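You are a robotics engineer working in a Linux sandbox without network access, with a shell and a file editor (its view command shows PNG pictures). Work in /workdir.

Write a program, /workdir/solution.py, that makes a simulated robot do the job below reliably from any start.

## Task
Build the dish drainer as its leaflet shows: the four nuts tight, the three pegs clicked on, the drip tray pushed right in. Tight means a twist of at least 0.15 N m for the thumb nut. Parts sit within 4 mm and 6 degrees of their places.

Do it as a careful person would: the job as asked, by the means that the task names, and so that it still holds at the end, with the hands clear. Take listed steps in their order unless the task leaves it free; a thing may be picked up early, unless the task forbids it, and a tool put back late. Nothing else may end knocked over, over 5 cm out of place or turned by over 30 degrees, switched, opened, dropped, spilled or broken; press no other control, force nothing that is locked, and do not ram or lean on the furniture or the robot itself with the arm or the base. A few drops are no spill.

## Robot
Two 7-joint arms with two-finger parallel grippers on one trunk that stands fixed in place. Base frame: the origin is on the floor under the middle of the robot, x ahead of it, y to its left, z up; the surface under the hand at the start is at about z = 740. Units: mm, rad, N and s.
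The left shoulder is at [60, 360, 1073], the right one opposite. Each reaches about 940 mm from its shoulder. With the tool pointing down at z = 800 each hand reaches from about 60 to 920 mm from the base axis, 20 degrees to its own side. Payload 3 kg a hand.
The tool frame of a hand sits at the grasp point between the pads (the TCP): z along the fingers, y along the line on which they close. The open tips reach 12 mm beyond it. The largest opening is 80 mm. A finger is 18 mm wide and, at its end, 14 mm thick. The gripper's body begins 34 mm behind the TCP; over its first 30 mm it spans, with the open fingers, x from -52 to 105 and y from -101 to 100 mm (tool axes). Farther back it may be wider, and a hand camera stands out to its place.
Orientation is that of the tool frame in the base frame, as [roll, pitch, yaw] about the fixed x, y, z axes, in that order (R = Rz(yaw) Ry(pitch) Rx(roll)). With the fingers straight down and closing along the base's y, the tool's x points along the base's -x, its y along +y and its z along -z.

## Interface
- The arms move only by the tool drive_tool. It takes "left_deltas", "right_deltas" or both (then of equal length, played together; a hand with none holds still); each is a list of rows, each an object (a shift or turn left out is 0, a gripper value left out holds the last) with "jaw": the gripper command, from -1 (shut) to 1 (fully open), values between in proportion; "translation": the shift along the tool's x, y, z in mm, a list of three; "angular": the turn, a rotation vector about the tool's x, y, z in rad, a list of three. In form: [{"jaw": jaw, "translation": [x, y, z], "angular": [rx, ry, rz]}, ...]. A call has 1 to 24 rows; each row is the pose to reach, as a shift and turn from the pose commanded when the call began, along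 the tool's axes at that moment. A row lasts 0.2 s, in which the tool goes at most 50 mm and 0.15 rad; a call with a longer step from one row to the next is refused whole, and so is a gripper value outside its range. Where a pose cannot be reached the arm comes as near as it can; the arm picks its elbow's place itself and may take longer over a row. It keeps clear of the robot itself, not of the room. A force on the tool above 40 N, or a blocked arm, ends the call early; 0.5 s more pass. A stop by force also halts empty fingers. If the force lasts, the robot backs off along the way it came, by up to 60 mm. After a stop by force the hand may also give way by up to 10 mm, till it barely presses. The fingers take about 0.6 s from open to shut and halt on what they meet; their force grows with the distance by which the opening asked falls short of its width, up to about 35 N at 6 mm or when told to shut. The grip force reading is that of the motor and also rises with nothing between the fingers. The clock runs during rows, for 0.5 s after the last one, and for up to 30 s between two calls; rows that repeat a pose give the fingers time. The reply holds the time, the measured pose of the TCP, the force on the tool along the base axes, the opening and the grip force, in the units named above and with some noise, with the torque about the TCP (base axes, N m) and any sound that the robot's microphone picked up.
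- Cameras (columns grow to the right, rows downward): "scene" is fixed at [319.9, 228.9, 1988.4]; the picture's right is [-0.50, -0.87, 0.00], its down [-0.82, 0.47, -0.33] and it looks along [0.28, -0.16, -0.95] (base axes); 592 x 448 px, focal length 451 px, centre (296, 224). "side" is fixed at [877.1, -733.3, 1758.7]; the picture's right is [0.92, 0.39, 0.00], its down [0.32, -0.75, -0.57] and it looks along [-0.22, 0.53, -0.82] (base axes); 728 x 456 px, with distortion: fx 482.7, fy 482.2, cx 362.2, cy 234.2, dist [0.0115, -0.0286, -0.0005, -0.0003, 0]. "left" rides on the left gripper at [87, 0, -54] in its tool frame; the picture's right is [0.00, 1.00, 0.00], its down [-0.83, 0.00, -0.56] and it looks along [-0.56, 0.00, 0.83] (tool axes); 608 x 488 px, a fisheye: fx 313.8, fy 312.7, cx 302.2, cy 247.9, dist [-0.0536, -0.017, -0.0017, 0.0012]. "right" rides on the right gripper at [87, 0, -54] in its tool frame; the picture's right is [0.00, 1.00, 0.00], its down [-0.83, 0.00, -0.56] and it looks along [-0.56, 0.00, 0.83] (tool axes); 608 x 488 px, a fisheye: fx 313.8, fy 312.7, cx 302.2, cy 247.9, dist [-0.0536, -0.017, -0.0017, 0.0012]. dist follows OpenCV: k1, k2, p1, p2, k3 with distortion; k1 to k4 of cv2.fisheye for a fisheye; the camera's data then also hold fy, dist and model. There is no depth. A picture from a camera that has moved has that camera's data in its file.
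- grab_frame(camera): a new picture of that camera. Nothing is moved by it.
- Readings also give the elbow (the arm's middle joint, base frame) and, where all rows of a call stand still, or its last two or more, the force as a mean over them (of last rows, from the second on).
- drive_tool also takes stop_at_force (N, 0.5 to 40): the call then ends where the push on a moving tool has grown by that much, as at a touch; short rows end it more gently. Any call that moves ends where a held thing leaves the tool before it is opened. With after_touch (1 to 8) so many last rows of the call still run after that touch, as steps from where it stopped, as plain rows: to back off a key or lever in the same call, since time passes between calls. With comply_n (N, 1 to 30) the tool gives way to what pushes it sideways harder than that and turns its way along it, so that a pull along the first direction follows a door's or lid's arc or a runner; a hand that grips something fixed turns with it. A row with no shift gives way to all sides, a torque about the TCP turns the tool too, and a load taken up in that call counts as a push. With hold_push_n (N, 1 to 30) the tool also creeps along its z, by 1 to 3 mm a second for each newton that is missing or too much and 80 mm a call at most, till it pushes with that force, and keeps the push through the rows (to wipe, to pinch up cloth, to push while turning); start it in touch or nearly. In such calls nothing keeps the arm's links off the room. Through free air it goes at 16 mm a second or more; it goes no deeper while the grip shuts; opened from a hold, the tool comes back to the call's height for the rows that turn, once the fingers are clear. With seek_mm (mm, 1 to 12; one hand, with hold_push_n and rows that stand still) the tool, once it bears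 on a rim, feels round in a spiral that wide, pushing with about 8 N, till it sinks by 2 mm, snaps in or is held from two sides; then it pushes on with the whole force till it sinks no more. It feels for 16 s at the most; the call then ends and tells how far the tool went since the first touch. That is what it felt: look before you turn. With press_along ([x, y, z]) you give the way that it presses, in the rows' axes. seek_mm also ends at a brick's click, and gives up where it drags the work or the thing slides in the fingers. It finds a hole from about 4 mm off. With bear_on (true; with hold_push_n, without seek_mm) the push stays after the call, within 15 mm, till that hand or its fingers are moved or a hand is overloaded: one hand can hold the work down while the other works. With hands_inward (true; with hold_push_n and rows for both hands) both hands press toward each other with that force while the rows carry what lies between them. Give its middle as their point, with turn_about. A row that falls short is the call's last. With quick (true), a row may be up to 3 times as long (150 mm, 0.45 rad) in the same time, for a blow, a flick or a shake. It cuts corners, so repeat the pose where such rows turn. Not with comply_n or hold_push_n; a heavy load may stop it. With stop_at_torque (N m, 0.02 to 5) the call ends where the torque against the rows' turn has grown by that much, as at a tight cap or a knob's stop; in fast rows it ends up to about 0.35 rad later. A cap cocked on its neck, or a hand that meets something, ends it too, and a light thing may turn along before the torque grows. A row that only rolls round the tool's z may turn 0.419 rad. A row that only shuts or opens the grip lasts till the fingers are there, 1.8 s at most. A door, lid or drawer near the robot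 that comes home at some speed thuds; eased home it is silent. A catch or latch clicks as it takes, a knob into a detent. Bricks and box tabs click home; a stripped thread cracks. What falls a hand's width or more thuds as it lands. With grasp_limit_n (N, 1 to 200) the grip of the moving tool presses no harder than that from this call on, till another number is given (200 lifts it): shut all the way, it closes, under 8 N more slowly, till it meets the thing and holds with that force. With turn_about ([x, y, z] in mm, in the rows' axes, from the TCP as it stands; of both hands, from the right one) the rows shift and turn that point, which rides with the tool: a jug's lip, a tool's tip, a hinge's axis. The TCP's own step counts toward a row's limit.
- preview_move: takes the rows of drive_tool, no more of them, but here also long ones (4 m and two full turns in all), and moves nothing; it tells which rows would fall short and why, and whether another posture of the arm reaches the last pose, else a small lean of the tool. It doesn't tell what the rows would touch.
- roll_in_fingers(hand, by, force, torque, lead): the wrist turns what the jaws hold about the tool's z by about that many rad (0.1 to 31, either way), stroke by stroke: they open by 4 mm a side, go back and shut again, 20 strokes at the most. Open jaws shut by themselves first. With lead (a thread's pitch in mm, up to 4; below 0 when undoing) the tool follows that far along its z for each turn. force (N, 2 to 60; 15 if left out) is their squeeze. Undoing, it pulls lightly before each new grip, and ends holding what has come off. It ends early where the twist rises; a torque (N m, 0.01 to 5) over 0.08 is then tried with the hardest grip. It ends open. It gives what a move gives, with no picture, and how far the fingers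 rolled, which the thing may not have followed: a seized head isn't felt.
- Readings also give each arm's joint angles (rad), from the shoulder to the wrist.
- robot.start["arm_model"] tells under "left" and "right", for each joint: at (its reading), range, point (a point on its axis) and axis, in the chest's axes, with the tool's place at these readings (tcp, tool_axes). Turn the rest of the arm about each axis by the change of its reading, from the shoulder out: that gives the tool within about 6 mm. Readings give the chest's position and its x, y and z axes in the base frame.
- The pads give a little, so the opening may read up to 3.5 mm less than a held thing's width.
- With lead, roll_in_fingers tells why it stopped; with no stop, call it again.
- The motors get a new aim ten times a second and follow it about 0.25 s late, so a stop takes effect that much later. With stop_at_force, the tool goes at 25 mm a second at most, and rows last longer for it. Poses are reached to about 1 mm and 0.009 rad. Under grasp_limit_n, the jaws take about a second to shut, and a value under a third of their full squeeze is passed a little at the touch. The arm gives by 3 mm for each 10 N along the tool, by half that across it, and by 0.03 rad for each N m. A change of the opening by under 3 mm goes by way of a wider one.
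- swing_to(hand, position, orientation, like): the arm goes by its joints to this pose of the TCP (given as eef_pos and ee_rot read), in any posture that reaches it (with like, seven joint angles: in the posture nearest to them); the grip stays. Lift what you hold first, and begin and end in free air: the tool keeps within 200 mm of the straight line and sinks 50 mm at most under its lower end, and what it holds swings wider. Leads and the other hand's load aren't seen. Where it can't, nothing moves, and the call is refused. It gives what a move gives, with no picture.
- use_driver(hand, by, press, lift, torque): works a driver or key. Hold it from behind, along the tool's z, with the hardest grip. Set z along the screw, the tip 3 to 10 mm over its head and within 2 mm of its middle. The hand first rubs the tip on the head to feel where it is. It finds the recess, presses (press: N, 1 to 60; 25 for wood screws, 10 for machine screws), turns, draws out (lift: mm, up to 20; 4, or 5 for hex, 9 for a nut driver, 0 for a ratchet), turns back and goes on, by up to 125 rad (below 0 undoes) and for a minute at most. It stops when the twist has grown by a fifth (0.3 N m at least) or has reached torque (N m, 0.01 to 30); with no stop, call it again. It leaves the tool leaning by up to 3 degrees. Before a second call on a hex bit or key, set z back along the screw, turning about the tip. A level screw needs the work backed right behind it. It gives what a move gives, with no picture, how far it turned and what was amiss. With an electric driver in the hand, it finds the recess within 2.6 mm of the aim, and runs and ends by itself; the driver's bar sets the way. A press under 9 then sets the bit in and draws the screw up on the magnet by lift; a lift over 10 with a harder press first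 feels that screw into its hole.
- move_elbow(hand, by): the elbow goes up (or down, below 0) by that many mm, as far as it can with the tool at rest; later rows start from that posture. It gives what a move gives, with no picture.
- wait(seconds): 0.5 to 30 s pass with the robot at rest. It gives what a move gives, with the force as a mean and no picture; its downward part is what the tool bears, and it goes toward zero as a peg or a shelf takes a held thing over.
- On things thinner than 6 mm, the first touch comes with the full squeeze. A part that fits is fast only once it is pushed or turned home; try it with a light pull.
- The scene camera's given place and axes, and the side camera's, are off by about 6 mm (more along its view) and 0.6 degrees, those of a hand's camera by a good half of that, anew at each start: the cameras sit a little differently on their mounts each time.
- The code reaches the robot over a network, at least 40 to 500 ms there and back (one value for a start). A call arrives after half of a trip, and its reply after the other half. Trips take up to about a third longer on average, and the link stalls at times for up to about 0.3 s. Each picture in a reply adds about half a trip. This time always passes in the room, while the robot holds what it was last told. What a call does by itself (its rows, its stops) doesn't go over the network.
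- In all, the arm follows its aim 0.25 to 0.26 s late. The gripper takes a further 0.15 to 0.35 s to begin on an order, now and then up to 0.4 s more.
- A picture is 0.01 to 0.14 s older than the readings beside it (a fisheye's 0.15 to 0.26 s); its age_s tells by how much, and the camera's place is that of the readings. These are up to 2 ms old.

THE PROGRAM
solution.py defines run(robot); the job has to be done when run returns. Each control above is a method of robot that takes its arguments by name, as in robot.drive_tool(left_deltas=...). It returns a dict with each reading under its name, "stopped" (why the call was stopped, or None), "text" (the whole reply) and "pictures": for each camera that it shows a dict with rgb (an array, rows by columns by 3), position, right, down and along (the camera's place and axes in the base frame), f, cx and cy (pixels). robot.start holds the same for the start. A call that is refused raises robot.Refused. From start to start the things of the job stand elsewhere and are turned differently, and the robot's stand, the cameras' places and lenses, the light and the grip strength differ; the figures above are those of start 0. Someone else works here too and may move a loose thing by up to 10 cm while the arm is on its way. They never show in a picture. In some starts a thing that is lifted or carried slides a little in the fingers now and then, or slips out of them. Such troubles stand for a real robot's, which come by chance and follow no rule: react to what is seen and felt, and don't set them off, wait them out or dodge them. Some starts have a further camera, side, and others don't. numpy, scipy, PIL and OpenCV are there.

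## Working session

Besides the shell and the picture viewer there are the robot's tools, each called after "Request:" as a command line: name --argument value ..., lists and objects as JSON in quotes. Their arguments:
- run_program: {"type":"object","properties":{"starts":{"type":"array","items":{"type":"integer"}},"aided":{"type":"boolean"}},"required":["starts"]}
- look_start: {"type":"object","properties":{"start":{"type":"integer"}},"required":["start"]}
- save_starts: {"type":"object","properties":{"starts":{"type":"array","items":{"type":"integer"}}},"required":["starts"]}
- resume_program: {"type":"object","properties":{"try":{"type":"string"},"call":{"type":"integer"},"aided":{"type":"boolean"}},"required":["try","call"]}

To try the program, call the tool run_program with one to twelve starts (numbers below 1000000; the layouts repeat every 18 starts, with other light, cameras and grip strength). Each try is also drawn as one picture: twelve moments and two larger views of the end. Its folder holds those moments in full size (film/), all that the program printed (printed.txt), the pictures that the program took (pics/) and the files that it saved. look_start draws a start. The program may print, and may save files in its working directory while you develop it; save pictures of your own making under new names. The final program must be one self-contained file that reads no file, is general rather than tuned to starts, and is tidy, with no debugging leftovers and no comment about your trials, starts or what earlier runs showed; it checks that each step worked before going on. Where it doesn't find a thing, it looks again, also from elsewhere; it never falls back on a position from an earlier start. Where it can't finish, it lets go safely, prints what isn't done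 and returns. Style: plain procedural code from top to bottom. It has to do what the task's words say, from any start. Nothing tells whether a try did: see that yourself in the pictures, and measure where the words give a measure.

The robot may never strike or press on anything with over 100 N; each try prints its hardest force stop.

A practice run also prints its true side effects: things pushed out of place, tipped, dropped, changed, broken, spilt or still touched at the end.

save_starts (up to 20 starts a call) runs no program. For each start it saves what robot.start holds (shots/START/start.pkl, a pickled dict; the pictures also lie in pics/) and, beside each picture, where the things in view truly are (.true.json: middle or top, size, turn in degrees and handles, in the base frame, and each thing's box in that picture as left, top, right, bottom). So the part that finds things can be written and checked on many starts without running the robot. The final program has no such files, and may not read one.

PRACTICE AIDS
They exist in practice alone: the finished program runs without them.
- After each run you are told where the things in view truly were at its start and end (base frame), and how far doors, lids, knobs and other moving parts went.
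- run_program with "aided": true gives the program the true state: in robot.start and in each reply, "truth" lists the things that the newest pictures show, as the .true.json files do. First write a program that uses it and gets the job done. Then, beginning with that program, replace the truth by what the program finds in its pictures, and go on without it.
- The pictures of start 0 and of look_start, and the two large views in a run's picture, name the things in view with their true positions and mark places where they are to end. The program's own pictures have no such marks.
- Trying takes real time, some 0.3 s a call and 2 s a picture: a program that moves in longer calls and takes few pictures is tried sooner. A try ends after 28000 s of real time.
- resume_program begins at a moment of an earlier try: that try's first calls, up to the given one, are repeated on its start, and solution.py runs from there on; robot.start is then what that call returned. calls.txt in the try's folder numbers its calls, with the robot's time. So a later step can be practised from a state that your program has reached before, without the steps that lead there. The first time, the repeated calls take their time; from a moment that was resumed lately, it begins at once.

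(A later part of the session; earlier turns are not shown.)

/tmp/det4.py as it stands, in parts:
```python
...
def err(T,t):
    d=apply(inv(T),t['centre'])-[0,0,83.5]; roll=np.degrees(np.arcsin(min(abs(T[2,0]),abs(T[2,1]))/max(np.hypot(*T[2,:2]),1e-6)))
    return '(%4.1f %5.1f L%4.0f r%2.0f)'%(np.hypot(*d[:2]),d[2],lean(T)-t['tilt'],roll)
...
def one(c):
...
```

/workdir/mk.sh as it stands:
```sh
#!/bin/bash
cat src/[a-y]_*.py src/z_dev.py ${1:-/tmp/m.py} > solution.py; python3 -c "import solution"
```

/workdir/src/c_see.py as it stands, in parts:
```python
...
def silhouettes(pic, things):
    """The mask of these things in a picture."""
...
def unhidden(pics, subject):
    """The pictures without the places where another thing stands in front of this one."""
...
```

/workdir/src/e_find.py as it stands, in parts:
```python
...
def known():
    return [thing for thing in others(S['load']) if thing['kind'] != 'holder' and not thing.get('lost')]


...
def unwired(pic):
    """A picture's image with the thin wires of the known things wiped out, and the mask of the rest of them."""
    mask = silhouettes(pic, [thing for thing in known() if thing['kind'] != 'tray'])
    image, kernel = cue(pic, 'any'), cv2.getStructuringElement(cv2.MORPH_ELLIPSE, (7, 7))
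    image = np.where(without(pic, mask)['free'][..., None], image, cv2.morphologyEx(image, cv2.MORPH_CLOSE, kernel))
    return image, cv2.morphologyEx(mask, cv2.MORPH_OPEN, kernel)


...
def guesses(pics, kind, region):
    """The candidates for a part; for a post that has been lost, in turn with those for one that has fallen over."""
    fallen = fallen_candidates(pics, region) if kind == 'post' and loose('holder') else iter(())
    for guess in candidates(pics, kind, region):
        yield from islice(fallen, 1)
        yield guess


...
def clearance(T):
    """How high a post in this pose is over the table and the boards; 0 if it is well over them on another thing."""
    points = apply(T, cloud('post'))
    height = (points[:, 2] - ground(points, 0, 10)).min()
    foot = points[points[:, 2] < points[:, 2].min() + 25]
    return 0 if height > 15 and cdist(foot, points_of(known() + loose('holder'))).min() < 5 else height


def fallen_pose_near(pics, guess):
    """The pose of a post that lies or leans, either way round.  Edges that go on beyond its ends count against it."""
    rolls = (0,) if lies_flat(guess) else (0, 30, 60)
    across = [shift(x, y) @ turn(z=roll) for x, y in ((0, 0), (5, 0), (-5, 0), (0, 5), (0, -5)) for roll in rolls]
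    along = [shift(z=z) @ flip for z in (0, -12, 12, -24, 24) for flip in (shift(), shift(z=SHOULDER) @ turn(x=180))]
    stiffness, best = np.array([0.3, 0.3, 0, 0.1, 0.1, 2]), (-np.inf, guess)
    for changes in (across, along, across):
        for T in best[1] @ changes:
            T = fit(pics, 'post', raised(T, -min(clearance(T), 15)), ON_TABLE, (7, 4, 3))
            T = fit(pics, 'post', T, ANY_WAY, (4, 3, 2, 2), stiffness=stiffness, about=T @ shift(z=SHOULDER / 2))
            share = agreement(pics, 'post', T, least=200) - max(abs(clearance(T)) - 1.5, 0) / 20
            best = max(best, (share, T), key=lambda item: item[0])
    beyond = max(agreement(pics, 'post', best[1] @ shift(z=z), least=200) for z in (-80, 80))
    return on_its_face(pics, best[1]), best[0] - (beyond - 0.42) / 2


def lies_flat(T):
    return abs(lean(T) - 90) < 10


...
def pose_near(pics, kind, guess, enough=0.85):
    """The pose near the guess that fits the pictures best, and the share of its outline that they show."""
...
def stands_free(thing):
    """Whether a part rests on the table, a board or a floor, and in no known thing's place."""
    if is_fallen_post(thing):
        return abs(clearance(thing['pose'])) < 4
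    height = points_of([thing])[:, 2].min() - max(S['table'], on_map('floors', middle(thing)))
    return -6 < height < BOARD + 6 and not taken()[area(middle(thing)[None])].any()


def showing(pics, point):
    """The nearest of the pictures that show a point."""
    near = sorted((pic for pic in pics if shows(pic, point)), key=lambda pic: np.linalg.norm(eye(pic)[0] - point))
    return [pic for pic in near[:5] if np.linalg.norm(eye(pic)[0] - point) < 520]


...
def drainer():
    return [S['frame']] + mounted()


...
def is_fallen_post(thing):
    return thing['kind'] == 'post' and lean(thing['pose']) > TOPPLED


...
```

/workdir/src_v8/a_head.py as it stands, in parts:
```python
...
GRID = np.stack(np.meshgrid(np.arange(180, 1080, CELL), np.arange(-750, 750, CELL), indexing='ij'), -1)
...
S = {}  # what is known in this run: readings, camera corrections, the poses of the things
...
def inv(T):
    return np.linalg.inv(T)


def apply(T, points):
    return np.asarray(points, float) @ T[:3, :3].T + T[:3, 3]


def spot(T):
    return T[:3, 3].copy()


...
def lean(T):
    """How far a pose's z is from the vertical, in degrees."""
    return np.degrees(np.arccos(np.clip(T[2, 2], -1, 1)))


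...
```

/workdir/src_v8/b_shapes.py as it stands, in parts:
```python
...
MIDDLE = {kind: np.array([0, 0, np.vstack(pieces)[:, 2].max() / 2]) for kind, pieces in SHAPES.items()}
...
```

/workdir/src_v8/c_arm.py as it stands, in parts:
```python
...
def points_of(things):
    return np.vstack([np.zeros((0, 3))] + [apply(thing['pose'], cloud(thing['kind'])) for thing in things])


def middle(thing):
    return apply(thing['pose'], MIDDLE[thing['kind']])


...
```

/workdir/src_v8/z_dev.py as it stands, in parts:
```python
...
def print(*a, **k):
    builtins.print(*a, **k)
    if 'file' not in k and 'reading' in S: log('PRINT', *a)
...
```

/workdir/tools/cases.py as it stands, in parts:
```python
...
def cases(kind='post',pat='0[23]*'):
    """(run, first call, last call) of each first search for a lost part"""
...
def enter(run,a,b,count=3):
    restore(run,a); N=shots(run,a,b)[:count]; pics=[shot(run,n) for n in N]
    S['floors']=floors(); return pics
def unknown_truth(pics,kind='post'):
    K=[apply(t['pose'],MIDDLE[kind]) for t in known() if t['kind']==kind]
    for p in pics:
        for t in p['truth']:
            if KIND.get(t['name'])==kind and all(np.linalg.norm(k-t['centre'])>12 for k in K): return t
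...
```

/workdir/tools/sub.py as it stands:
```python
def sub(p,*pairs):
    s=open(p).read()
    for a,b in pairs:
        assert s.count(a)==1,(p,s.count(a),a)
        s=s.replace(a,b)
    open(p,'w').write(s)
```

```bash
cd /tmp; cat > /tmp/fl3.py <<'E'
from det4 import *
c=[c for c in cases() if c[0]=='037_start3002' and c[1]==367][0]; print(c)
pics=enter(*c,9); t=unknown_truth(pics); print(t['centre'],t['yaw'],t['tilt'],len(pics))
print('frame',spot(S['frame']['pose']), 'post in frame', apply(inv(S['frame']['pose']),t['centre']))
last=middle([x for x in S['things'] if x.get('lost')][0]); region=np.linalg.norm(GRID-last[:2],axis=2)<220
for n in (3,5):
    P=pics[:n]; print(n)
    for T in islice(guesses(P,'post',region),8):
        th={'kind':'post','pose':T}; near=unhidden(showing(P,middle(th)),th)
        if len(near)<2: print('  skip',len(near),err(T,t)); continue
        T2,s=pose_near(near,'post',T,0.7); print('  ',err(T,t),len(near),'%.2f'%s,err(T2,t),'cl %.1f'%clearance(T2), np.round(apply(inv(S['frame']['pose']),apply(T2,[0,0,83]))), round(lean(T2)))
E
python3 /tmp/fl3.py; cat /workdir/tools/cases.py | head -40
```

```text
('037_start3002', 367, 376)
[698.0, -65.0, 746.0] -22.0 90 3
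frame [566.97 -41.98 740.62] post in frame [ 22.4  131.14   5.38]
3
   (72.0 -136.1 L  -1 r 0) 3 0.93 (84.7 114.3 L  -6 r 0) cl 0.0 [93. 11. 37.] 84
   (217.9 -115.8 L -90 r 0) 2 0.53 (219.8 -112.1 L -89 r18) cl 0.0 [-117.  -37.  120.] 1
   (72.9 -124.5 L  -5 r 0) 3 0.61 (51.5 139.1 L   5 r 0) cl 0.0 [79. -6. 12.] 95
   (193.9 -78.1 L -90 r 0) 3 0.58 (202.4 -79.3 L -88 r 3) cl 8.0 [-168.  191.   91.] 2
   (161.7 159.3 L  -1 r 0) 2 -3.82 (98.9 149.5 L   2 r 0) cl 92.4 [-19. -16. 100.] 92
   (217.0 -86.1 L -90 r 0) 2 0.67 (217.8 -97.5 L -89 r28) cl 12.9 [239. 124. 104.] 1
   (58.0 122.1 L  -1 r 0) 3 0.92 (73.8 113.7 L  -7 r 0) cl 0.0 [77. 11. 38.] 83
   (168.4 -115.8 L -90 r 0) 3 0.65 (148.1 -101.1 L  21 r25) cl 0.1 [-109.   12.   32.] 111
5
   (72.0 -136.1 L  -1 r 0) 3 0.93 (84.7 114.3 L  -6 r 0) cl 0.0 [93. 11. 37.] 84
   (217.9 -115.8 L -90 r 0) 2 0.53 (219.8 -112.1 L -89 r18) cl 0.0 [-117.  -37.  120.] 1
   (72.9 -124.5 L  -5 r 0) 3 0.61 (51.5 139.1 L   5 r 0) cl 0.0 [79. -6. 12.] 95
   (193.9 -78.1 L -90 r 0) 3 0.58 (202.4 -79.3 L -88 r 3) cl 8.0 [-168.  191.   91.] 2
   (161.7 159.3 L  -1 r 0) 2 -3.82 (98.9 149.5 L   2 r 0) cl 92.4 [-19. -16. 100.] 92
   (217.0 -86.1 L -90 r 0) 2 0.67 (217.8 -97.5 L -89 r28) cl 12.9 [239. 124. 104.] 1
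   (58.0 122.1 L  -1 r 0) 3 0.92 (73.8 113.7 L  -7 r 0) cl 0.0 [77. 11. 38.] 83
   (168.4 -115.8 L -90 r 0) 3 0.65 (148.1 -101.1 L  21 r25) cl 0.1 [-109.   12.   32.] 111
import os; os.environ['OMP_NUM_THREADS']='1'; os.environ['OPENBLAS_NUM_THREADS']='1'
import sys,re; sys.path.insert(0,'/workdir/tools')
from dev import *
cv2.setNumThreads(1)
def cases(kind='post',pat='0[23]*'):
    """(run, first call, last call) of each first search for a lost part"""
    out=[]
    for d in sorted(glob.glob('/workdir/runs/'+pat)):
        if not os.path.exists(d+'/dev.log') or not glob.glob(d+'/state_*') or not glob.glob(d+'/shot_*'): continue
        L=[l for l in open(d+'/dev.log') if re.match(r' *[\d.]+ #\d+',l)]; prev=-9
        for i,l in enumerate(L):
            if 'FIND AGAIN '+kind in l:
                if 'nowhere' not in ''.join(L[i-3:i]):
                    num=lambda l:int(re.search(r'#(\d+)',l).group(1))
                    end=[num(m) for m in L[i+1:] if ' found ' in m or 'nowhere' in m]
                    out.append((os.path.basename(d),num(l),end[0] if end else 9999))
    return out
def enter(run,a,b,count=3):
    restore(run,a); N=shots(run,a,b)[:count]; pics=[shot(run,n) for n in N]
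    S['floors']=floors(); return pics
def unknown_truth(pics,kind='post'):
    K=[apply(t['pose'],MIDDLE[kind]) for t in known() if t['kind']==kind]
    for p in pics:
        for t in p['truth']:
            if KIND.get(t['name'])==kind and all(np.linalg.norm(k-t['centre'])>12 for k in K): return t
if __name__=='__main__':
    for c in cases():
        pics=enter(*c); t=unknown_truth(pics)
        print(c,len(shots(*c)),t and (t['centre'],t['tilt']))
```

```bash
cd /tmp; cat >> /tmp/fl3.py <<'E'
T=next(guesses(pics[:3],'post',region)); th={'kind':'post','pose':T}; near=unhidden(showing(pics[:3],middle(th)),th)
T2,s=pose_near(near,'post',T,0.7)
ims=[]
for p in near:
    im=p['rgb'].copy()
    m=silhouettes(p,[{'kind':'post','pose':T2}]); cs,_=cv2.findContours(m,cv2.RETR_LIST,cv2.CHAIN_APPROX_NONE)
    cv2.drawContours(im,cs,-1,(255,0,0),1); ims.append(im)
cv2.imwrite('/tmp/o.png',np.hstack(ims)[...,::-1])
E
python3 /tmp/fl3.py >/dev/null; cat /workdir/src/b_shapes.py; sed -n 100,135p /workdir/src/c_see.py
```

```text
# ---------------------------------------------------------------- the parts, as lists of convex pieces
# The drainer's axes: x toward the cup holder, y from the front (tray handle, pegs) to the back.

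def rod(a, b, radius, end_radius=None):
    a, b = np.array(a, float), np.array(b, float)
    sides = 8 if radius < 2.8 else 24
    w = unit(b - a)
    u = unit(np.cross(w, [0, 0, 1] if abs(w[2]) < 0.9 else [0, 1, 0]))
    angle = np.arange(sides)[:, None] * 2 * np.pi / sides
    ring = (np.cos(angle) * u + np.sin(angle) * np.cross(w, u)) * 2 / (1 + np.cos(np.pi / sides))
    return np.vstack([a + radius * ring, b + (end_radius or radius) * ring])


def wire(points, radius):
    return [rod(a, b, radius) for a, b in zip(points, points[1:])]


def lathe(*profile):
    """The convex body through these (radius, height) pairs."""
    return np.vstack([rod((0, 0, z0), (0, 0, z1), r0, r1) for (r0, z0), (r1, z1) in zip(profile, profile[1:])])


def block(x0, x1, y0, y1, z0, z1):
    return np.array([[x, y, z] for x in (x0, x1) for y in (y0, y1) for z in (z0, z1)], float)


def rounded(half_x, half_y, z):
    """The points round a level rectangle with rounded corners."""
    return np.array([[sx * (half_x - 8 + 8 * np.cos(a)), sy * (half_y - 8 + 8 * np.sin(a)), z]
                     for sx in (-1, 1) for sy in (-1, 1) for a in np.linspace(0, np.pi / 2, 5)])


def wire_basket(rim):
    pieces = []
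    for s in (-1, 1):
        pieces += [rod((-130, s * 85, rim), (130, s * 85, rim), 2.5), rod((s * 140, -75, rim), (s * 140, 75, rim), 2.5)]
        pieces += wire([(x, s * 40, rim - depth) for x, depth in ((-140, 0), (-118, 28), (118, 28), (140, 0))], 1.2)
    for x in np.linspace(-118, 118, 15):
        pieces += wire([(x, -85, rim), (x, -81.2, rim - 28), (x, -76, rim - 31), (x, 76, rim - 31),
                        (x, 81.2, rim - 28), (x, 85, rim)], 1.2)
    return pieces


def frame_pieces():
    pieces = [rod((x, y, 0), (x, y, LEG_TOP), 12) for x, y in CORNERS] + wire_basket(FRAME_RIM)
    pieces += wire([(140, -47, FRAME_RIM), (206.5, -47, FRAME_RIM), (206.5, 47, FRAME_RIM), (140, 47, FRAME_RIM)], 2.25)
    for s in (-1, 1):
        hoop = (140, FRAME_RIM), (140, 14.5), (206.5, 14.5), (206.5, FRAME_RIM)
        pieces += wire([(x, s * 25, z) for x, z in hoop], 1.8)
        pieces.append(block(s * 122.5, s * 127, -75, 75, 4, 15))
    return pieces + [block(-130, 130, 86.4, 90.8, 4, 15)]


def basket_pieces():
    pieces = [rod((x, y, BASKET_RIM - 3), (x, y, BASKET_RIM + 3), 11.6) for x, y in CORNERS] + wire_basket(BASKET_RIM)
    for x, y in PINS:
        pieces += [block(x - 7.5, x + 7.5, -112.8, -84, 30.1, TAB_TOP), rod((x, y, TAB_TOP), (x, y, PIN_TOP), 3)]
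    return pieces


CORNERS = [(-140, 85), (140, 85), (-140, -85), (140, -85)]
PINS = [(-75, -105.3), (0, -105.3), (75, -105.3)]
LEG_TOP, FRAME_RIM, SOCKET_FLOOR = 72.0, 66.2, 30.0
BASKET_RIM, TAB_TOP, PIN_TOP = 32.4, 34.2, 52.0
SHOULDER, STUD_TOP = 150.0, 167.0
TRAY_HANDLE = (0, -116.8, 14)  # a point on its front face

SHAPES = {
    'frame': frame_pieces(),
    'basket': basket_pieces(),
    'tray': [np.vstack([rounded(121, 85, 15.3), rounded(121, 85, 2.4), rounded(119, 83, 0)]),
             np.vstack([block(-25, 25, -116.8, -111.5, 0, 22), block(-24, 24, -115.8, -112.5, 0, 23.5)]),
             block(-25, 25, -112, -80, 0, 3)],
    'cup': [np.vstack([rounded(28.1, 42, 99.5), rounded(26, 40, 3.5), rounded(20, 34, 0)])],
    'post': [block(-6, 6, -6, 6, 0, SHOULDER), lathe((2.9, SHOULDER), (2.9, STUD_TOP - 1.5), (1.9, STUD_TOP))],
    'peg': [lathe((10.7, 0), (10.7, 20), (6.7, 30.3)), lathe((6.7, 30.3), (6, 57), (3.4, 61.7))],
    'nut': [lathe((12.8, 0), (12.8, 15.2), (10, 18.8))],
    'holder': [lathe((12, 0), (12, 30))],
    'narrow board': [block(-130, 130, -230, 230, 0, BOARD)],
    'wide board': [block(-175, 175, -230, 230, 0, BOARD)],
}
MIDDLE = {kind: np.array([0, 0, np.vstack(pieces)[:, 2].max() / 2]) for kind, pieces in SHAPES.items()}
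TOPPLED = 20  # degrees; a part that leans more than this no longer stands by itself
NUMBER = {'frame': 1, 'basket': 1, 'tray': 1, 'cup': 1, 'post': 4, 'peg': 3, 'nut': 4}
SYMMETRY = {'frame': 1, 'basket': 1, 'tray': 1, 'cup': 2, 'post': 4, 'peg': 24, 'nut': 24}

# Where the parts belong: nuts and pegs in the basket's axes, the others in the frame's.
SEATS = {
    'tray': [shift()],
    'cup': [shift(173.3, 0, 16.5)],
    'post': [shift(x, y, SOCKET_FLOOR) for x, y in CORNERS],
    'basket': [shift(z=SOCKET_FLOOR + SHOULDER - BASKET_RIM + 2.5)],
    'nut': [shift(x, y, BASKET_RIM + 3.5) for x, y in CORNERS],
    'peg': [shift(x, y, TAB_TOP + 1) for x, y in PINS],
}
# How far above its seat a part first meets what guides it, above which height it may still bear on the rim of that,
# and how high it may stay once it is guided.
ENTRY = {'frame': 55, 'tray': 5, 'cup': 52, 'post': 42, 'basket': 17, 'nut': 11, 'peg': 17}
ON_RIM = {'cup': 44, 'post': 25, 'basket': np.inf, 'nut': 6.6, 'peg': 14}
GUIDED = {'cup': 20, 'post': 20, 'basket': 3, 'nut': 8.5, 'peg': 14}
        light, hue = np.maximum(np.maximum(red, green), blue), np.log((blue + 5) / (red + 5))
        level = max(np.percentile(light[60:-110, 100:-100], 80), 30)
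        cues = {'dark': 1 - light / level, 'teal': ((green + blue) / 2 - red) / level, 'blue': hue, 'tan': -hue,
                'slate': np.dstack([hue, 0.2 * light / level]), 'any': smooth / level}
        pic['cue'].clear()
        pic['cue'][name] = cues[name]
    return pic['cue'][name]


def silhouettes(pic, things):
    """The mask of these things in a picture."""
    mask = np.zeros_like(pic['free'])
    for thing in things:
        if shows(pic, points_of([thing])).any():
            mask |= outline(pic, SHAPES[thing['kind']], thing['pose'], 8)[1]
    return mask


def without(pic, mask):
    return dict(pic, free=pic['free'] & ~cv2.dilate(mask, np.ones((5, 5), np.uint8)))


def unhidden(pics, subject):
    """The pictures without the places where another thing stands in front of this one."""
    result = []
    for pic in pics:
        things = [dict(thing, pose=pic['tool'] @ inv(thing['grip'])) if thing is S['load'] else thing
                  for thing in others(subject) if not thing.get('lost')]
        distances = cdist([middle(thing) for thing in things + [subject]], [eye(pic)[0]])[:, 0]
        nearer = [thing for thing, far in zip(things, distances) if far < distances[-1]]
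        result.append(without(pic, silhouettes(pic, nearer)))
    return result


def shows(pic, points):
    return sample(pic['free'], project(pic, points)) > 250
```

View /tmp/o.png

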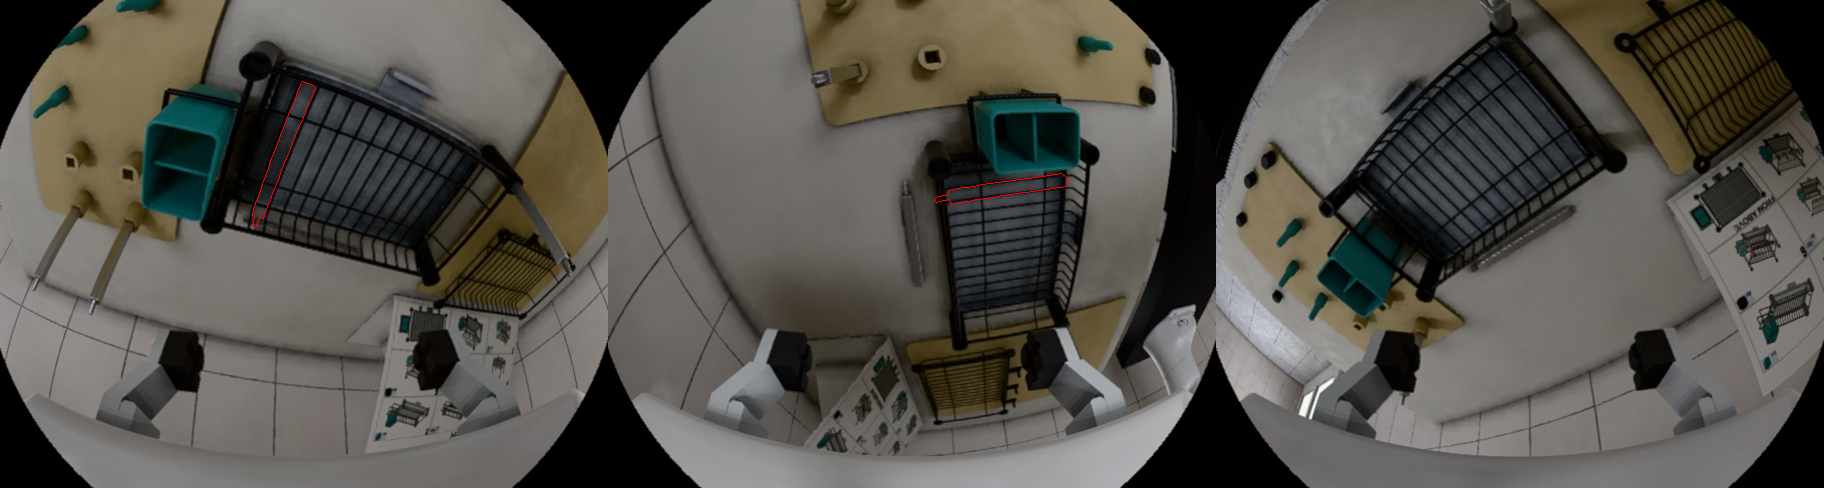

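```bash
cd /workdir; sed -n 84,100p src/c_see.py; sed -n 135,233p src/c_see.py
```

```text
    """A hand camera's picture with the tool's pose and the part of it that shows the room."""
    pic = dict(pic, hand=hand, axes=camera_pose(pic)[:3, :3].T, tool=camera_pose(pic) @ inv(S['camera'][hand]), cue={})
    free = np.zeros(pic['rgb'].shape[:2], np.uint8)
    cv2.circle(free, (round(pic['cx']), round(pic['cy'])), round(0.98 * pic['f']), 255, -1)
    free[outline(pic, finger_pieces(width) + [block(-20, 20, -102, 102, -45, -33)], pic['tool'], 8)[1] > 0] = 0
    free[round(pic['cy'] + 0.66 * pic['f']):] = 0
    margin = 2 if S['calibrated'] else 16
    pic['free'] = cv2.erode(free, np.ones((2 * margin + 1,) * 2, np.uint8), borderValue=0)
    return pic


def cue(pic, name):
    """An image of how much a picture shows of one colour.  The last one asked for is kept."""
    if name not in pic['cue']:
        smooth = cv2.GaussianBlur(pic['rgb'].astype(np.float32), (0, 0), 0.6)
        red, green, blue = cv2.split(smooth)
        light, hue = np.maximum(np.maximum(red, green), blue), np.log((blue + 5) / (red + 5))
    return sample(pic['free'], project(pic, points)) > 250


# ---------------------------------------------------------------- fitting a part's outline to pictures

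COLOUR = {'frame': ('dark', 0.05), 'basket': ('dark', 0.05), 'nut': ('dark', 0.05), 'cup': ('teal', 0.03),
          'peg': ('teal', 0.03), 'tray': ('slate', 0.018), 'post': ('any', 0.035),
          'narrow board': ('tan', 0.04), 'wide board': ('tan', 0.04)}
ON_TABLE, LEVEL, ANY_WAY = (0, 1, 5), (0, 1, 2, 5), (0, 1, 2, 3, 4, 5)


def edges(image, pixels, normals, reach):
    """How far along each normal the nearest strong fall of the image lies, and how steep it is."""
    offsets = np.arange(-reach - 1, reach + 1.01, 0.5)
    line = pixels[:, None] + offsets[None, :, None] * normals[:, None]
    side = (normals[:, ::-1] * [-1, 1])[:, None]
    profile = sum(sample(image, line + s * side) for s in (-1, 0, 1)) / 3
    fall = profile[:, :-2] - profile[:, 2:]
    if fall.ndim == 3:
        fall = np.linalg.norm(fall, axis=2)
    inner = fall[:, 1:-1]
    score = inner * (inner >= fall[:, :-2]) * (inner > fall[:, 2:]) * np.exp(-0.8 * (offsets[2:-2] / reach) ** 2)
    best, row = score.argmax(1), np.arange(len(pixels))
    a, b, c = fall[row, best], fall[row, best + 1], fall[row, best + 2]
    vertex = np.clip(0.25 * (a - c) / np.minimum(a - 2 * b + c, -1e-6), -0.25, 0.25)
    return offsets[best + 2] + vertex, b * (score.max(1) > 0)


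def matches(pic, kind, T, reach, pieces=None):
    """The visible outline points of a part, with the edge that each finds in the picture."""
    line, mask = outline(pic, SHAPES[kind], T)
    clear = sample(pic['free'], line['pixel']) > 250
    for gap in (2.0, 3.5):
        clear &= sample(mask, line['pixel'] + gap * line['normal']) < 30
    if kind == 'post':  # its ends tell more than its long sides, but its foot may be in a holder or a socket
        line['weight'] *= 1 + 2.5 * (np.abs(line['step'][:, 2]) < 1e-6)
        sleeve = S['table'] + (LEG_TOP - 3 if T[2, 3] > S['table'] + 20 else 45)
        clear &= (apply(T, line['point'])[:, 2] > sleeve) | (lean(T) > TOPPLED)
    if pieces is not None:
        clear &= np.isin(line['piece'], pieces)
    line = {key: value[clear] for key, value in line.items()}
    colour, least = COLOUR[kind]
    offset, steep = edges(cue(pic, colour), line['pixel'], line['normal'], reach) if clear.any() else np.zeros((2, 0))
    return dict(line, offset=offset, found=steep > least)


def agreement(pics, kind, T, slack=1.3, least=12):
    """The share of a part's visible outline (counted as no less than so many points) that the
    pictures show in that very place, to within so many pixels."""
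    lines = [matches(pic, kind, T, slack + 1.2) for pic in pics]
    good = sum(line['weight'] @ (line['found'] & (np.abs(line['offset']) < slack)) for line in lines)
    return good / max(sum(line['weight'].sum() for line in lines), least)


def fit(pics, kind, T, free=ANY_WAY, reaches=(4, 2.5, 2), pieces=None, mounts=(), stiffness=0.0, about=None):
    """Moves a part along and about the free axes (of the base, or of the pose named) until its outline
    lies on the pictures' edges.  The camera mounts of the hands named are corrected with it."""
    T = T.copy()
    size = 7 + 6 * len(mounts)
    active = list(free) + list(range(6, size))
    moved = np.zeros(size)
    for reach in reaches:
        pivot = shift(*apply(T, MIDDLE[kind])) if about is None else about
        rows, errors, weights = [], [], []
        for pic in pics:
            line = matches(pic, kind, T, reach, pieces)
            line = {key: value[line['found']] for key, value in line.items()}
            centre, axes = eye(pic)
            world = apply(T, line['point'])
            q = (world - centre) @ axes.T
            slope = np.stack([((lens(pic, q + 0.01 * e) - line['pixel']) * line['normal']).sum(1) * 100
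                              for e in np.eye(3)], 1)
            row = np.zeros((len(q), size))
            row[:, :3], row[:, 6] = slope @ axes @ pivot[:3, :3], 1
            row[:, 3:6] = np.cross(apply(inv(pivot), world), row[:, :3])
            if pic['hand'] in mounts:
                k = 7 + 6 * mounts.index(pic['hand'])
                row[:, k:k + 3], row[:, k + 3:k + 6] = -slope, -np.cross(q, slope)
            rows.append(row[:, active])
            errors.append(line['offset'])
            weights.append(line['weight'])
        J, error, weight = np.vstack(rows), np.concatenate(errors), np.concatenate(weights)
        if len(error) < 10:
            break
        damping = np.array([0.01] * 3 + [10] * 3 + [5] + ([0.1] * 3 + [2e4] * 3) * len(mounts))[active]
        spring = np.append(stiffness * np.repeat([1, 2500], 3), np.zeros(size - 6))[active]
        x = np.zeros(len(active))
        for scale in reach * np.array([1, 0.6, 0.4, 0.3, 0.25, 0.25]):
            w = weight / (1 + ((error - J @ x) / scale) ** 2)
            x = np.linalg.solve(J.T @ (w[:, None] * J) + np.diag(damping + spring),
                                J.T @ (w * error) - spring * moved[active])
        step = np.zeros(size)
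        step[active] = x
        moved += step
        T = pivot @ shift(*step[:3]) @ turn(*np.degrees(step[3:6])) @ inv(pivot) @ T
        for k, hand in enumerate(mounts):
            S['mount'][hand] = S['mount'][hand] + step[7 + 6 * k:13 + 6 * k]
    return T
```

```bash
cd /workdir; python3 /tmp/det4.py | sort > /tmp/d_before.txt; python3 - <<'E'
import sys; sys.path.insert(0,'tools')
from sub import sub
sub('src/e_find.py',("""    rolls = (0,) if lies_flat(guess) else (0, 30, 60)
""","""    pics = [dict(pic, cue={'any': unwired(pic)[0]}) for pic in pics]
    rolls = (0,) if lies_flat(guess) else (0, 30, 60)
"""))
E
./mk.sh /tmp/m0.py; python3 /tmp/det4.py | sort > /tmp/d_after.txt; diff <(sed 's/ [0-9]*s \[/ [/' /tmp/d_before.txt) <(sed 's/ [0-9]*s \[/ [/' /tmp/d_after.txt); wc -l /tmp/d_after.txt
```

```text
1c1
< 2000 268 35 [134, 18] ( 1.4  -0.1 L   0 r30)  seat 1.2 holder 1.5 aside None
---
> 2000 268 35 [134, 18, 175] ( 1.2   0.0 L  -0 r30)  seat 1.3 holder 1.6 aside None
3,8c3,8
< 2001 283 90 [] ( 0.9   1.2 L   0 r 0) | close 0.84( 0.7  -0.3 L  -0 r 0)
< 2001 420 90 [] ( 2.2   0.6 L  -1 r 0) | close 0.89( 0.5   0.1 L  -0 r 0)
< 2002 300 94 [] ( 0.5 -15.1 L  -8 r 0) | close 0.86( 0.6  -0.8 L   0 r 0)
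< 2002 446 90 [] ( 0.7  -0.8 L   0 r 0) | close 0.87( 0.8  -0.5 L  -0 r 0)
< 2002 512 87 [] ( 1.1  -0.4 L  -1 r 0) | close 0.81( 1.4  -0.6 L  -1 r 0)
< 2003 229 90 [] ( 1.1  -0.1 L  -0 r 0) 
---
> 2001 283 90 [] ( 0.9   1.1 L   0 r 0) | close 0.77( 1.0  -1.1 L  -0 r 0)
> 2001 420 90 [] ( 2.2   0.6 L  -1 r 0) | close 0.82( 0.5  -1.4 L   0 r 0)
> 2002 300 94 [] ( 0.2 -14.8 L  -8 r 0) | close 0.70( 0.5  -0.8 L   0 r 0)
> 2002 446 90 [] ( 0.7  -0.8 L   0 r 0) | close 0.76( 0.6  -2.4 L   0 r 0)
> 2002 512 87 [] ( 1.2  -0.2 L  -1 r 0) | close 0.72( 4.3  -0.4 L   1 r 0)
> 2003 229 90 [] ( 1.2  -0.1 L  -0 r 0) 
10,14c10,14
< 2004 240 64 [] ( 0.7  -0.7 L   0 r 0)  seat None holder None aside 8.0
< 2005 244 90 [] ( 0.5  -0.2 L  -0 r 0) | close 0.90( 0.3  -0.4 L  -0 r 0)
< 2005 325 90 [] ( 0.4  -0.1 L  -0 r 0) | close 0.86( 0.3  -0.0 L  -0 r 0)
< 2005 445 90 [] ( 0.4   0.1 L  -0 r 0) | close 0.90( 0.8  -0.5 L   0 r 0)
< 2005 487 90 [] ( 1.8  -2.2 L   2 r 0) | close 0.87( 0.1  -0.9 L  -0 r 0)
---
> 2004 240 64 [] ( 0.9  -0.3 L   0 r 0)  seat None holder None aside 7.9
> 2005 244 90 [] ( 3.9  -0.9 L   3 r 0) | close 0.81( 0.1  -0.7 L   0 r 0)
> 2005 325 90 [] ( 0.4  -0.1 L  -0 r 0) | close 0.79( 0.4   0.2 L  -0 r 0)
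> 2005 445 90 [] ( 0.4   0.1 L  -0 r 0) | close 0.88( 0.8  -0.2 L   0 r 0)
> 2005 487 90 [] ( 1.5  -2.2 L   1 r 0) | close 0.72( 0.4  -0.6 L   0 r 0)
16,17c16,17
< 2006 264 65 [] ( 1.0   0.1 L  -0 r 1)  seat None holder None aside 5.6
< 2007 275 36 [] ( 0.5   0.1 L   0 r 0)  seat 3.4 holder 2.5 aside 4.9
---
> 2006 264 65 [] ( 0.9   0.3 L  -0 r 0)  seat None holder None aside 5.6
> 2007 275 36 [] ( 0.4  -0.1 L   1 r 1)  seat 3.4 holder 2.5 aside 4.9
19c19
< 2008 428 90 [] ( 1.5  -0.5 L   0 r 0) | close 0.76( 0.9  -0.4 L  -0 r 0)
---
> 2008 428 90 [] ( 1.5  -0.4 L   0 r 0) | close 0.71( 1.3  -4.4 L  -0 r 0)
21,22c21,22
< 2009 369 93 [] ( 5.1   0.4 L  -3 r 0) | close 0.78( 1.1   0.3 L  -0 r 0)
< 2009 488 90 [] ( 3.2  -1.8 L   2 r 0) | close 0.70( 4.1  -1.2 L   2 r 0)
---
> 2009 369 93 [] ( 5.3   0.4 L  -3 r 0) | close 0.74( 1.3   0.8 L  -0 r 0)
> 2009 488 90 [] ( 3.2  -1.8 L   2 r 0) | close 0.74( 2.1  -1.6 L   1 r 0)
26,40c26,40
< 2011 322 90 [] ( 0.5   0.3 L  -0 r 0) | close 0.78( 0.8  -0.4 L  -0 r 0)
< 2011 391 90 [8] ( 2.8  -0.7 L   2 r 0) | close 0.70( 5.5  -1.1 L   3 r 0)
< 3000 248 90 [] ( 1.1   0.0 L   0 r 0) 
< 3001 250 60 [4] ( 0.2  -0.7 L  -1 r 0) | close 0.76( 0.2  -0.6 L  -0 r 0) seat 3.5 holder 4.6 aside 4.7
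< 3001 341 90 [23] ( 3.9  -0.7 L  -2 r 0) | close 0.77( 5.1 -17.0 L  -4 r 0)
< 3001 406 90 [16] ( 1.7  -0.3 L  -1 r 0) | close 0.80( 2.5  -0.2 L   2 r 0)
< 3002 270 59 [] ( 0.8  -0.5 L  -0 r 0) | close 0.82( 1.1   0.1 L  -0 r 0) seat 3.5 holder 6.4 aside 5.0
< 3002 367 90 [] (84.7 114.3 L  -6 r 0) | close 1.02(72.5 -123.2 L   0 r 0)
< 3002 394 90 [] ( 0.8  -0.3 L  -0 r 0) | close 0.83( 1.1   0.3 L  -0 r 0)
< 3003 183 59 [] ( 0.4  -0.4 L  -1 r 0) | close 0.84( 0.4  -0.3 L  -1 r 0) seat 3.7 holder 10.1 aside 4.8
< 3003 270 90 [] ( 1.1   4.4 L  -0 r 0) | close 0.72( 0.3   0.2 L  -0 r 0)
< 3004 287 62 [] ( 1.1  -0.2 L   0 r 1) | close 0.84( 0.5  -0.6 L   0 r 1) seat 3.2 holder 8.6 aside 4.8
< 3004 351 90 [] ( 1.5   4.7 L  -1 r 0) | close 0.75( 1.1  -0.3 L  -1 r 0)
< 3005 197 90 [8, 9] ( 1.1 -15.6 L  -0 r 0) | close 0.87( 1.0 -18.3 L   3 r 0)
< 3005 319 90 [] ( 0.5   0.5 L  -0 r 0) | close 0.89( 0.6   0.2 L   0 r 0)
---
> 2011 322 90 [] ( 0.5   0.3 L  -0 r 0) | close 0.68( 3.6  -2.3 L   0 r 0)
> 2011 391 90 [8] ( 2.8  -0.7 L   2 r 0) | close 0.74( 6.1  -1.0 L  -0 r 0)
> 3000 248 90 [8] ( 2.0  -0.3 L   1 r 0) 
> 3001 250 60 [] ( 0.6  -0.5 L  -1 r 0) | close 0.76( 0.3  -0.3 L  -0 r 0) seat 3.5 holder 4.4 aside 4.7
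> 3001 341 90 NOT FOUND [23, 211] 1 from last
> 3001 406 90 [16] ( 1.7  -0.3 L  -1 r 0) | close 0.63( 5.5  -0.3 L  -1 r 0)
> 3002 270 59 [] ( 0.8  -0.6 L  -0 r 0) | close 0.79( 0.9   0.1 L  -0 r 0) seat 3.5 holder 6.4 aside 5.0
> 3002 367 90 [] (79.0 115.6 L  -3 r 0) | close 1.03(76.4 -127.6 L   4 r 0)
> 3002 394 90 [] ( 0.9   0.2 L  -0 r 0) | close 0.76( 4.5   2.1 L   1 r 0)
> 3003 183 59 [] ( 0.5  -0.8 L  -1 r 1) | close 0.81( 0.3   0.0 L  -1 r 0) seat 3.7 holder 10.1 aside 4.8
> 3003 270 90 [] ( 1.1   4.5 L  -0 r 0) | close 0.76( 0.7   3.1 L  -0 r 0)
> 3004 287 62 [] ( 1.1  -0.4 L   0 r 0) | close 0.77( 0.5  -0.4 L  -0 r 0) seat 3.2 holder 8.7 aside 4.8
> 3004 351 90 [] ( 1.3   4.7 L  -1 r 0) | close 0.70( 0.6   2.2 L  -0 r 0)
> 3005 197 90 [8, 9] ( 1.3 -15.6 L  -0 r 0) | close 0.78( 3.3 -19.1 L   3 r 0)
> 3005 319 90 [] ( 0.5   0.5 L  -0 r 0) | close 0.83( 0.8  -2.5 L   0 r 0)
43c43
< rt51 392 7 [] (404.1 -318.7 L  83 r 0) 
---
> rt51 392 7 [] (403.7 -319.0 L  83 r 0) 
45,49c45,49
< rt57 282 90 [] ( 0.5  -3.5 L   0 r 0) | close 0.81( 1.7  -0.9 L  -1 r 0)
< rt59 278 90 [23] ( 0.9  -2.5 L  -0 r 0) | close 0.74( 0.7   0.3 L  -0 r 0)
< rt59 337 90 [95, 19, 6] ( 1.0  -0.3 L   0 r 0) | close 0.76( 0.8   0.6 L  -0 r 0)
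< rt60 300 90 [103] ( 0.5  -0.9 L   0 r 0) | close 0.92( 0.5  -0.7 L   0 r 0)
< rt64 349 90 [] ( 0.9  -0.9 L  -0 r 0) | close 0.82( 1.5  -0.5 L  -1 r 0)
---
> rt57 282 90 [] ( 0.5  -3.5 L   0 r 0) | close 0.67( 1.9  -0.7 L  -1 r 0)
> rt59 278 90 [23] ( 0.9  -2.6 L  -0 r 0) | close 0.64( 0.6  -1.1 L   0 r 0)
> rt59 337 90 [95, 19, 6] ( 1.0  -0.3 L   0 r 0) | close 0.59( 1.6 -20.1 L  -1 r 0)
> rt60 300 90 [103] ( 0.5  -0.9 L   0 r 0) | close 0.71( 1.2  -0.8 L   1 r 0)
> rt64 349 90 [] ( 0.9  -0.9 L  -0 r 0) | close 0.63( 1.3  -2.2 L   1 r 0)
49 /tmp/d_after.txt
```

```bash
cd /workdir; grep -n -A14 "^def cloud" src/*.py | head -30; python3 - <<'E'
import sys; sys.path.insert(0,'tools')
from sub import sub
sub('src/e_find.py',("""    pics = [dict(pic, cue={'any': unwired(pic)[0]}) for pic in pics]
""",""),
("""    if is_fallen_post(thing):
        return abs(clearance(thing['pose'])) < 4
""","""    if is_fallen_post(thing):
        core = np.abs(apply(inv(thing['pose']), points_of(known())) - MIDDLE['post']) < [3, 3, 60]
        return abs(clearance(thing['pose'])) < 4 and not core.all(1).any()
"""))
E
./mk.sh /tmp/m0.py; python3 /tmp/det4.py | sort > /tmp/d_after.txt; diff <(sed 's/ [0-9]*s \[/ [/' /tmp/d_before.txt) <(sed 's/ [0-9]*s \[/ [/' /tmp/d_after.txt); wc -l /tmp/d_after.txt
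```

```text
src/c_arm.py:50:def cloud(kind):
src/c_arm.py-51-    """Points all over a part, in its own axes."""
src/c_arm.py-52-    if kind not in S['clouds']:
src/c_arm.py-53-        points = []
src/c_arm.py-54-        for piece in SHAPES[kind]:
src/c_arm.py-55-            faces = piece[ConvexHull(piece).simplices]
src/c_arm.py-56-            steps = np.linspace(0, 1, int(np.linalg.norm(np.ptp(piece, axis=0)) / 5) + 2)[:, None, None, None]
src/c_arm.py-57-            points.append((faces + steps * (np.roll(faces, 1, axis=1) - faces)).reshape(-1, 3))
src/c_arm.py-58-        points = np.vstack(points)
src/c_arm.py-59-        S['clouds'][kind] = points[np.unique(np.round(points / 5), axis=0, return_index=True)[1]]
src/c_arm.py-60-    return S['clouds'][kind]
src/c_arm.py-61-
src/c_arm.py-62-
src/c_arm.py-63-def points_of(things):
src/c_arm.py-64-    return np.vstack([np.zeros((0, 3))] + [apply(thing['pose'], cloud(thing['kind'])) for thing in things])
8c8
< 2003 229 90 [] ( 1.1  -0.1 L  -0 r 0) 
---
> 2003 229 90 NOT FOUND [2, 159, 216, 168] 99 from last
33c33
< 3002 367 90 [] (84.7 114.3 L  -6 r 0) | close 1.02(72.5 -123.2 L   0 r 0)
---
> 3002 367 90 NOT FOUND [153] 2 from last
49 /tmp/d_after.txt
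```

```bash
cd /tmp; cat > /tmp/fl4.py <<'E'
from det4 import *
c=[c for c in cases() if c[0].endswith('2003') and c[1]==229][0]; print(c)
pics=enter(*c,3); t=unknown_truth(pics); print(t['centre'],t['yaw'],t['tilt'],len(pics))
print('post in frame', apply(inv(S['frame']['pose']),t['centre']))
last=middle([x for x in S['things'] if x.get('lost')][0]); region=np.linalg.norm(GRID-last[:2],axis=2)<220
for T in islice(guesses(pics,'post',region),1):
    th={'kind':'post','pose':T}; near=unhidden(showing(pics,middle(th)),th)
    T2,s=pose_near(near,'post',T,0.7); print(err(T2,t),s)
    for k in known():
        q=apply(inv(T2), points_of([k])) - MIDDLE['post']; m=(np.abs(q)<[4,4,70]).all(1)
        if m.any(): print(k['kind'],q[m], apply(inv(S['frame']['pose']),apply(T2,q[m]+MIDDLE['post'])))
E
python3 /tmp/fl4.py
```

```text
('034_start2003', 229, 315)
[490.0, -329.0, 754.0] -132.0 90 3
post in frame [287.57 -78.1   13.51]
( 1.1  -0.1 L  -0 r 0) 0.8266439988542684
peg [[ 2.17  3.45 37.43]
 [-2.28  3.45 37.45]
 [ 2.16  1.67 35.27]
 [ 2.13  0.03 29.95]
 [ 2.1   1.27 24.53]
 [-0.11  0.29 27.17]] [[ 271.23 -112.13   12.44]
 [ 271.23 -112.13   16.89]
 [ 270.85 -109.35   12.44]
 [ 272.27 -103.97   12.44]
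 [ 276.19 -100.02   12.44]
 [ 273.97 -101.74   14.67]]
```

```bash
cd /workdir; grep -n -A4 "^def drainer" src/*.py; python3 - <<'E'
import sys; sys.path.insert(0,'tools')
from sub import sub
sub('src/e_find.py',("points_of(known())) - MIDDLE['post'])","points_of(drainer())) - MIDDLE['post'])"))
E
./mk.sh /tmp/m0.py; cat > /tmp/fl5.py <<'E'
from det4 import *
for c in cases():
    if (c[0][-4:],c[1]) in (('2003',229),('3002',367),('3000',248)): one(c)
E
cd /tmp; python3 fl5.py; cd /workdir; awk 'length>120' src/[a-y]_*.py; rm -rf src_v9; cp -r src src_v9; cat src/[a-y]_*.py > solution.py; python3 -c "import solution"; python3 -m pyflakes solution.py 2>/dev/null | head; grep -n "log(\|open(\|truth" solution.py | grep -v "np.log(" | head; wc solution.py
```

```text
src/e_find.py:454:def drainer():
src/e_find.py-455-    return [S['frame']] + mounted()
src/e_find.py-456-
src/e_find.py-457-
src/e_find.py-458-def shift_drainer(change):
2003 229 90 4s [] ( 1.1  -0.1 L  -0 r 0) 
3000 248 90 3s [] ( 1.1   0.0 L   0 r 0) 
3002 367 90 NOT FOUND [153] 2 from last
  2213  14281 107317 solution.py
```

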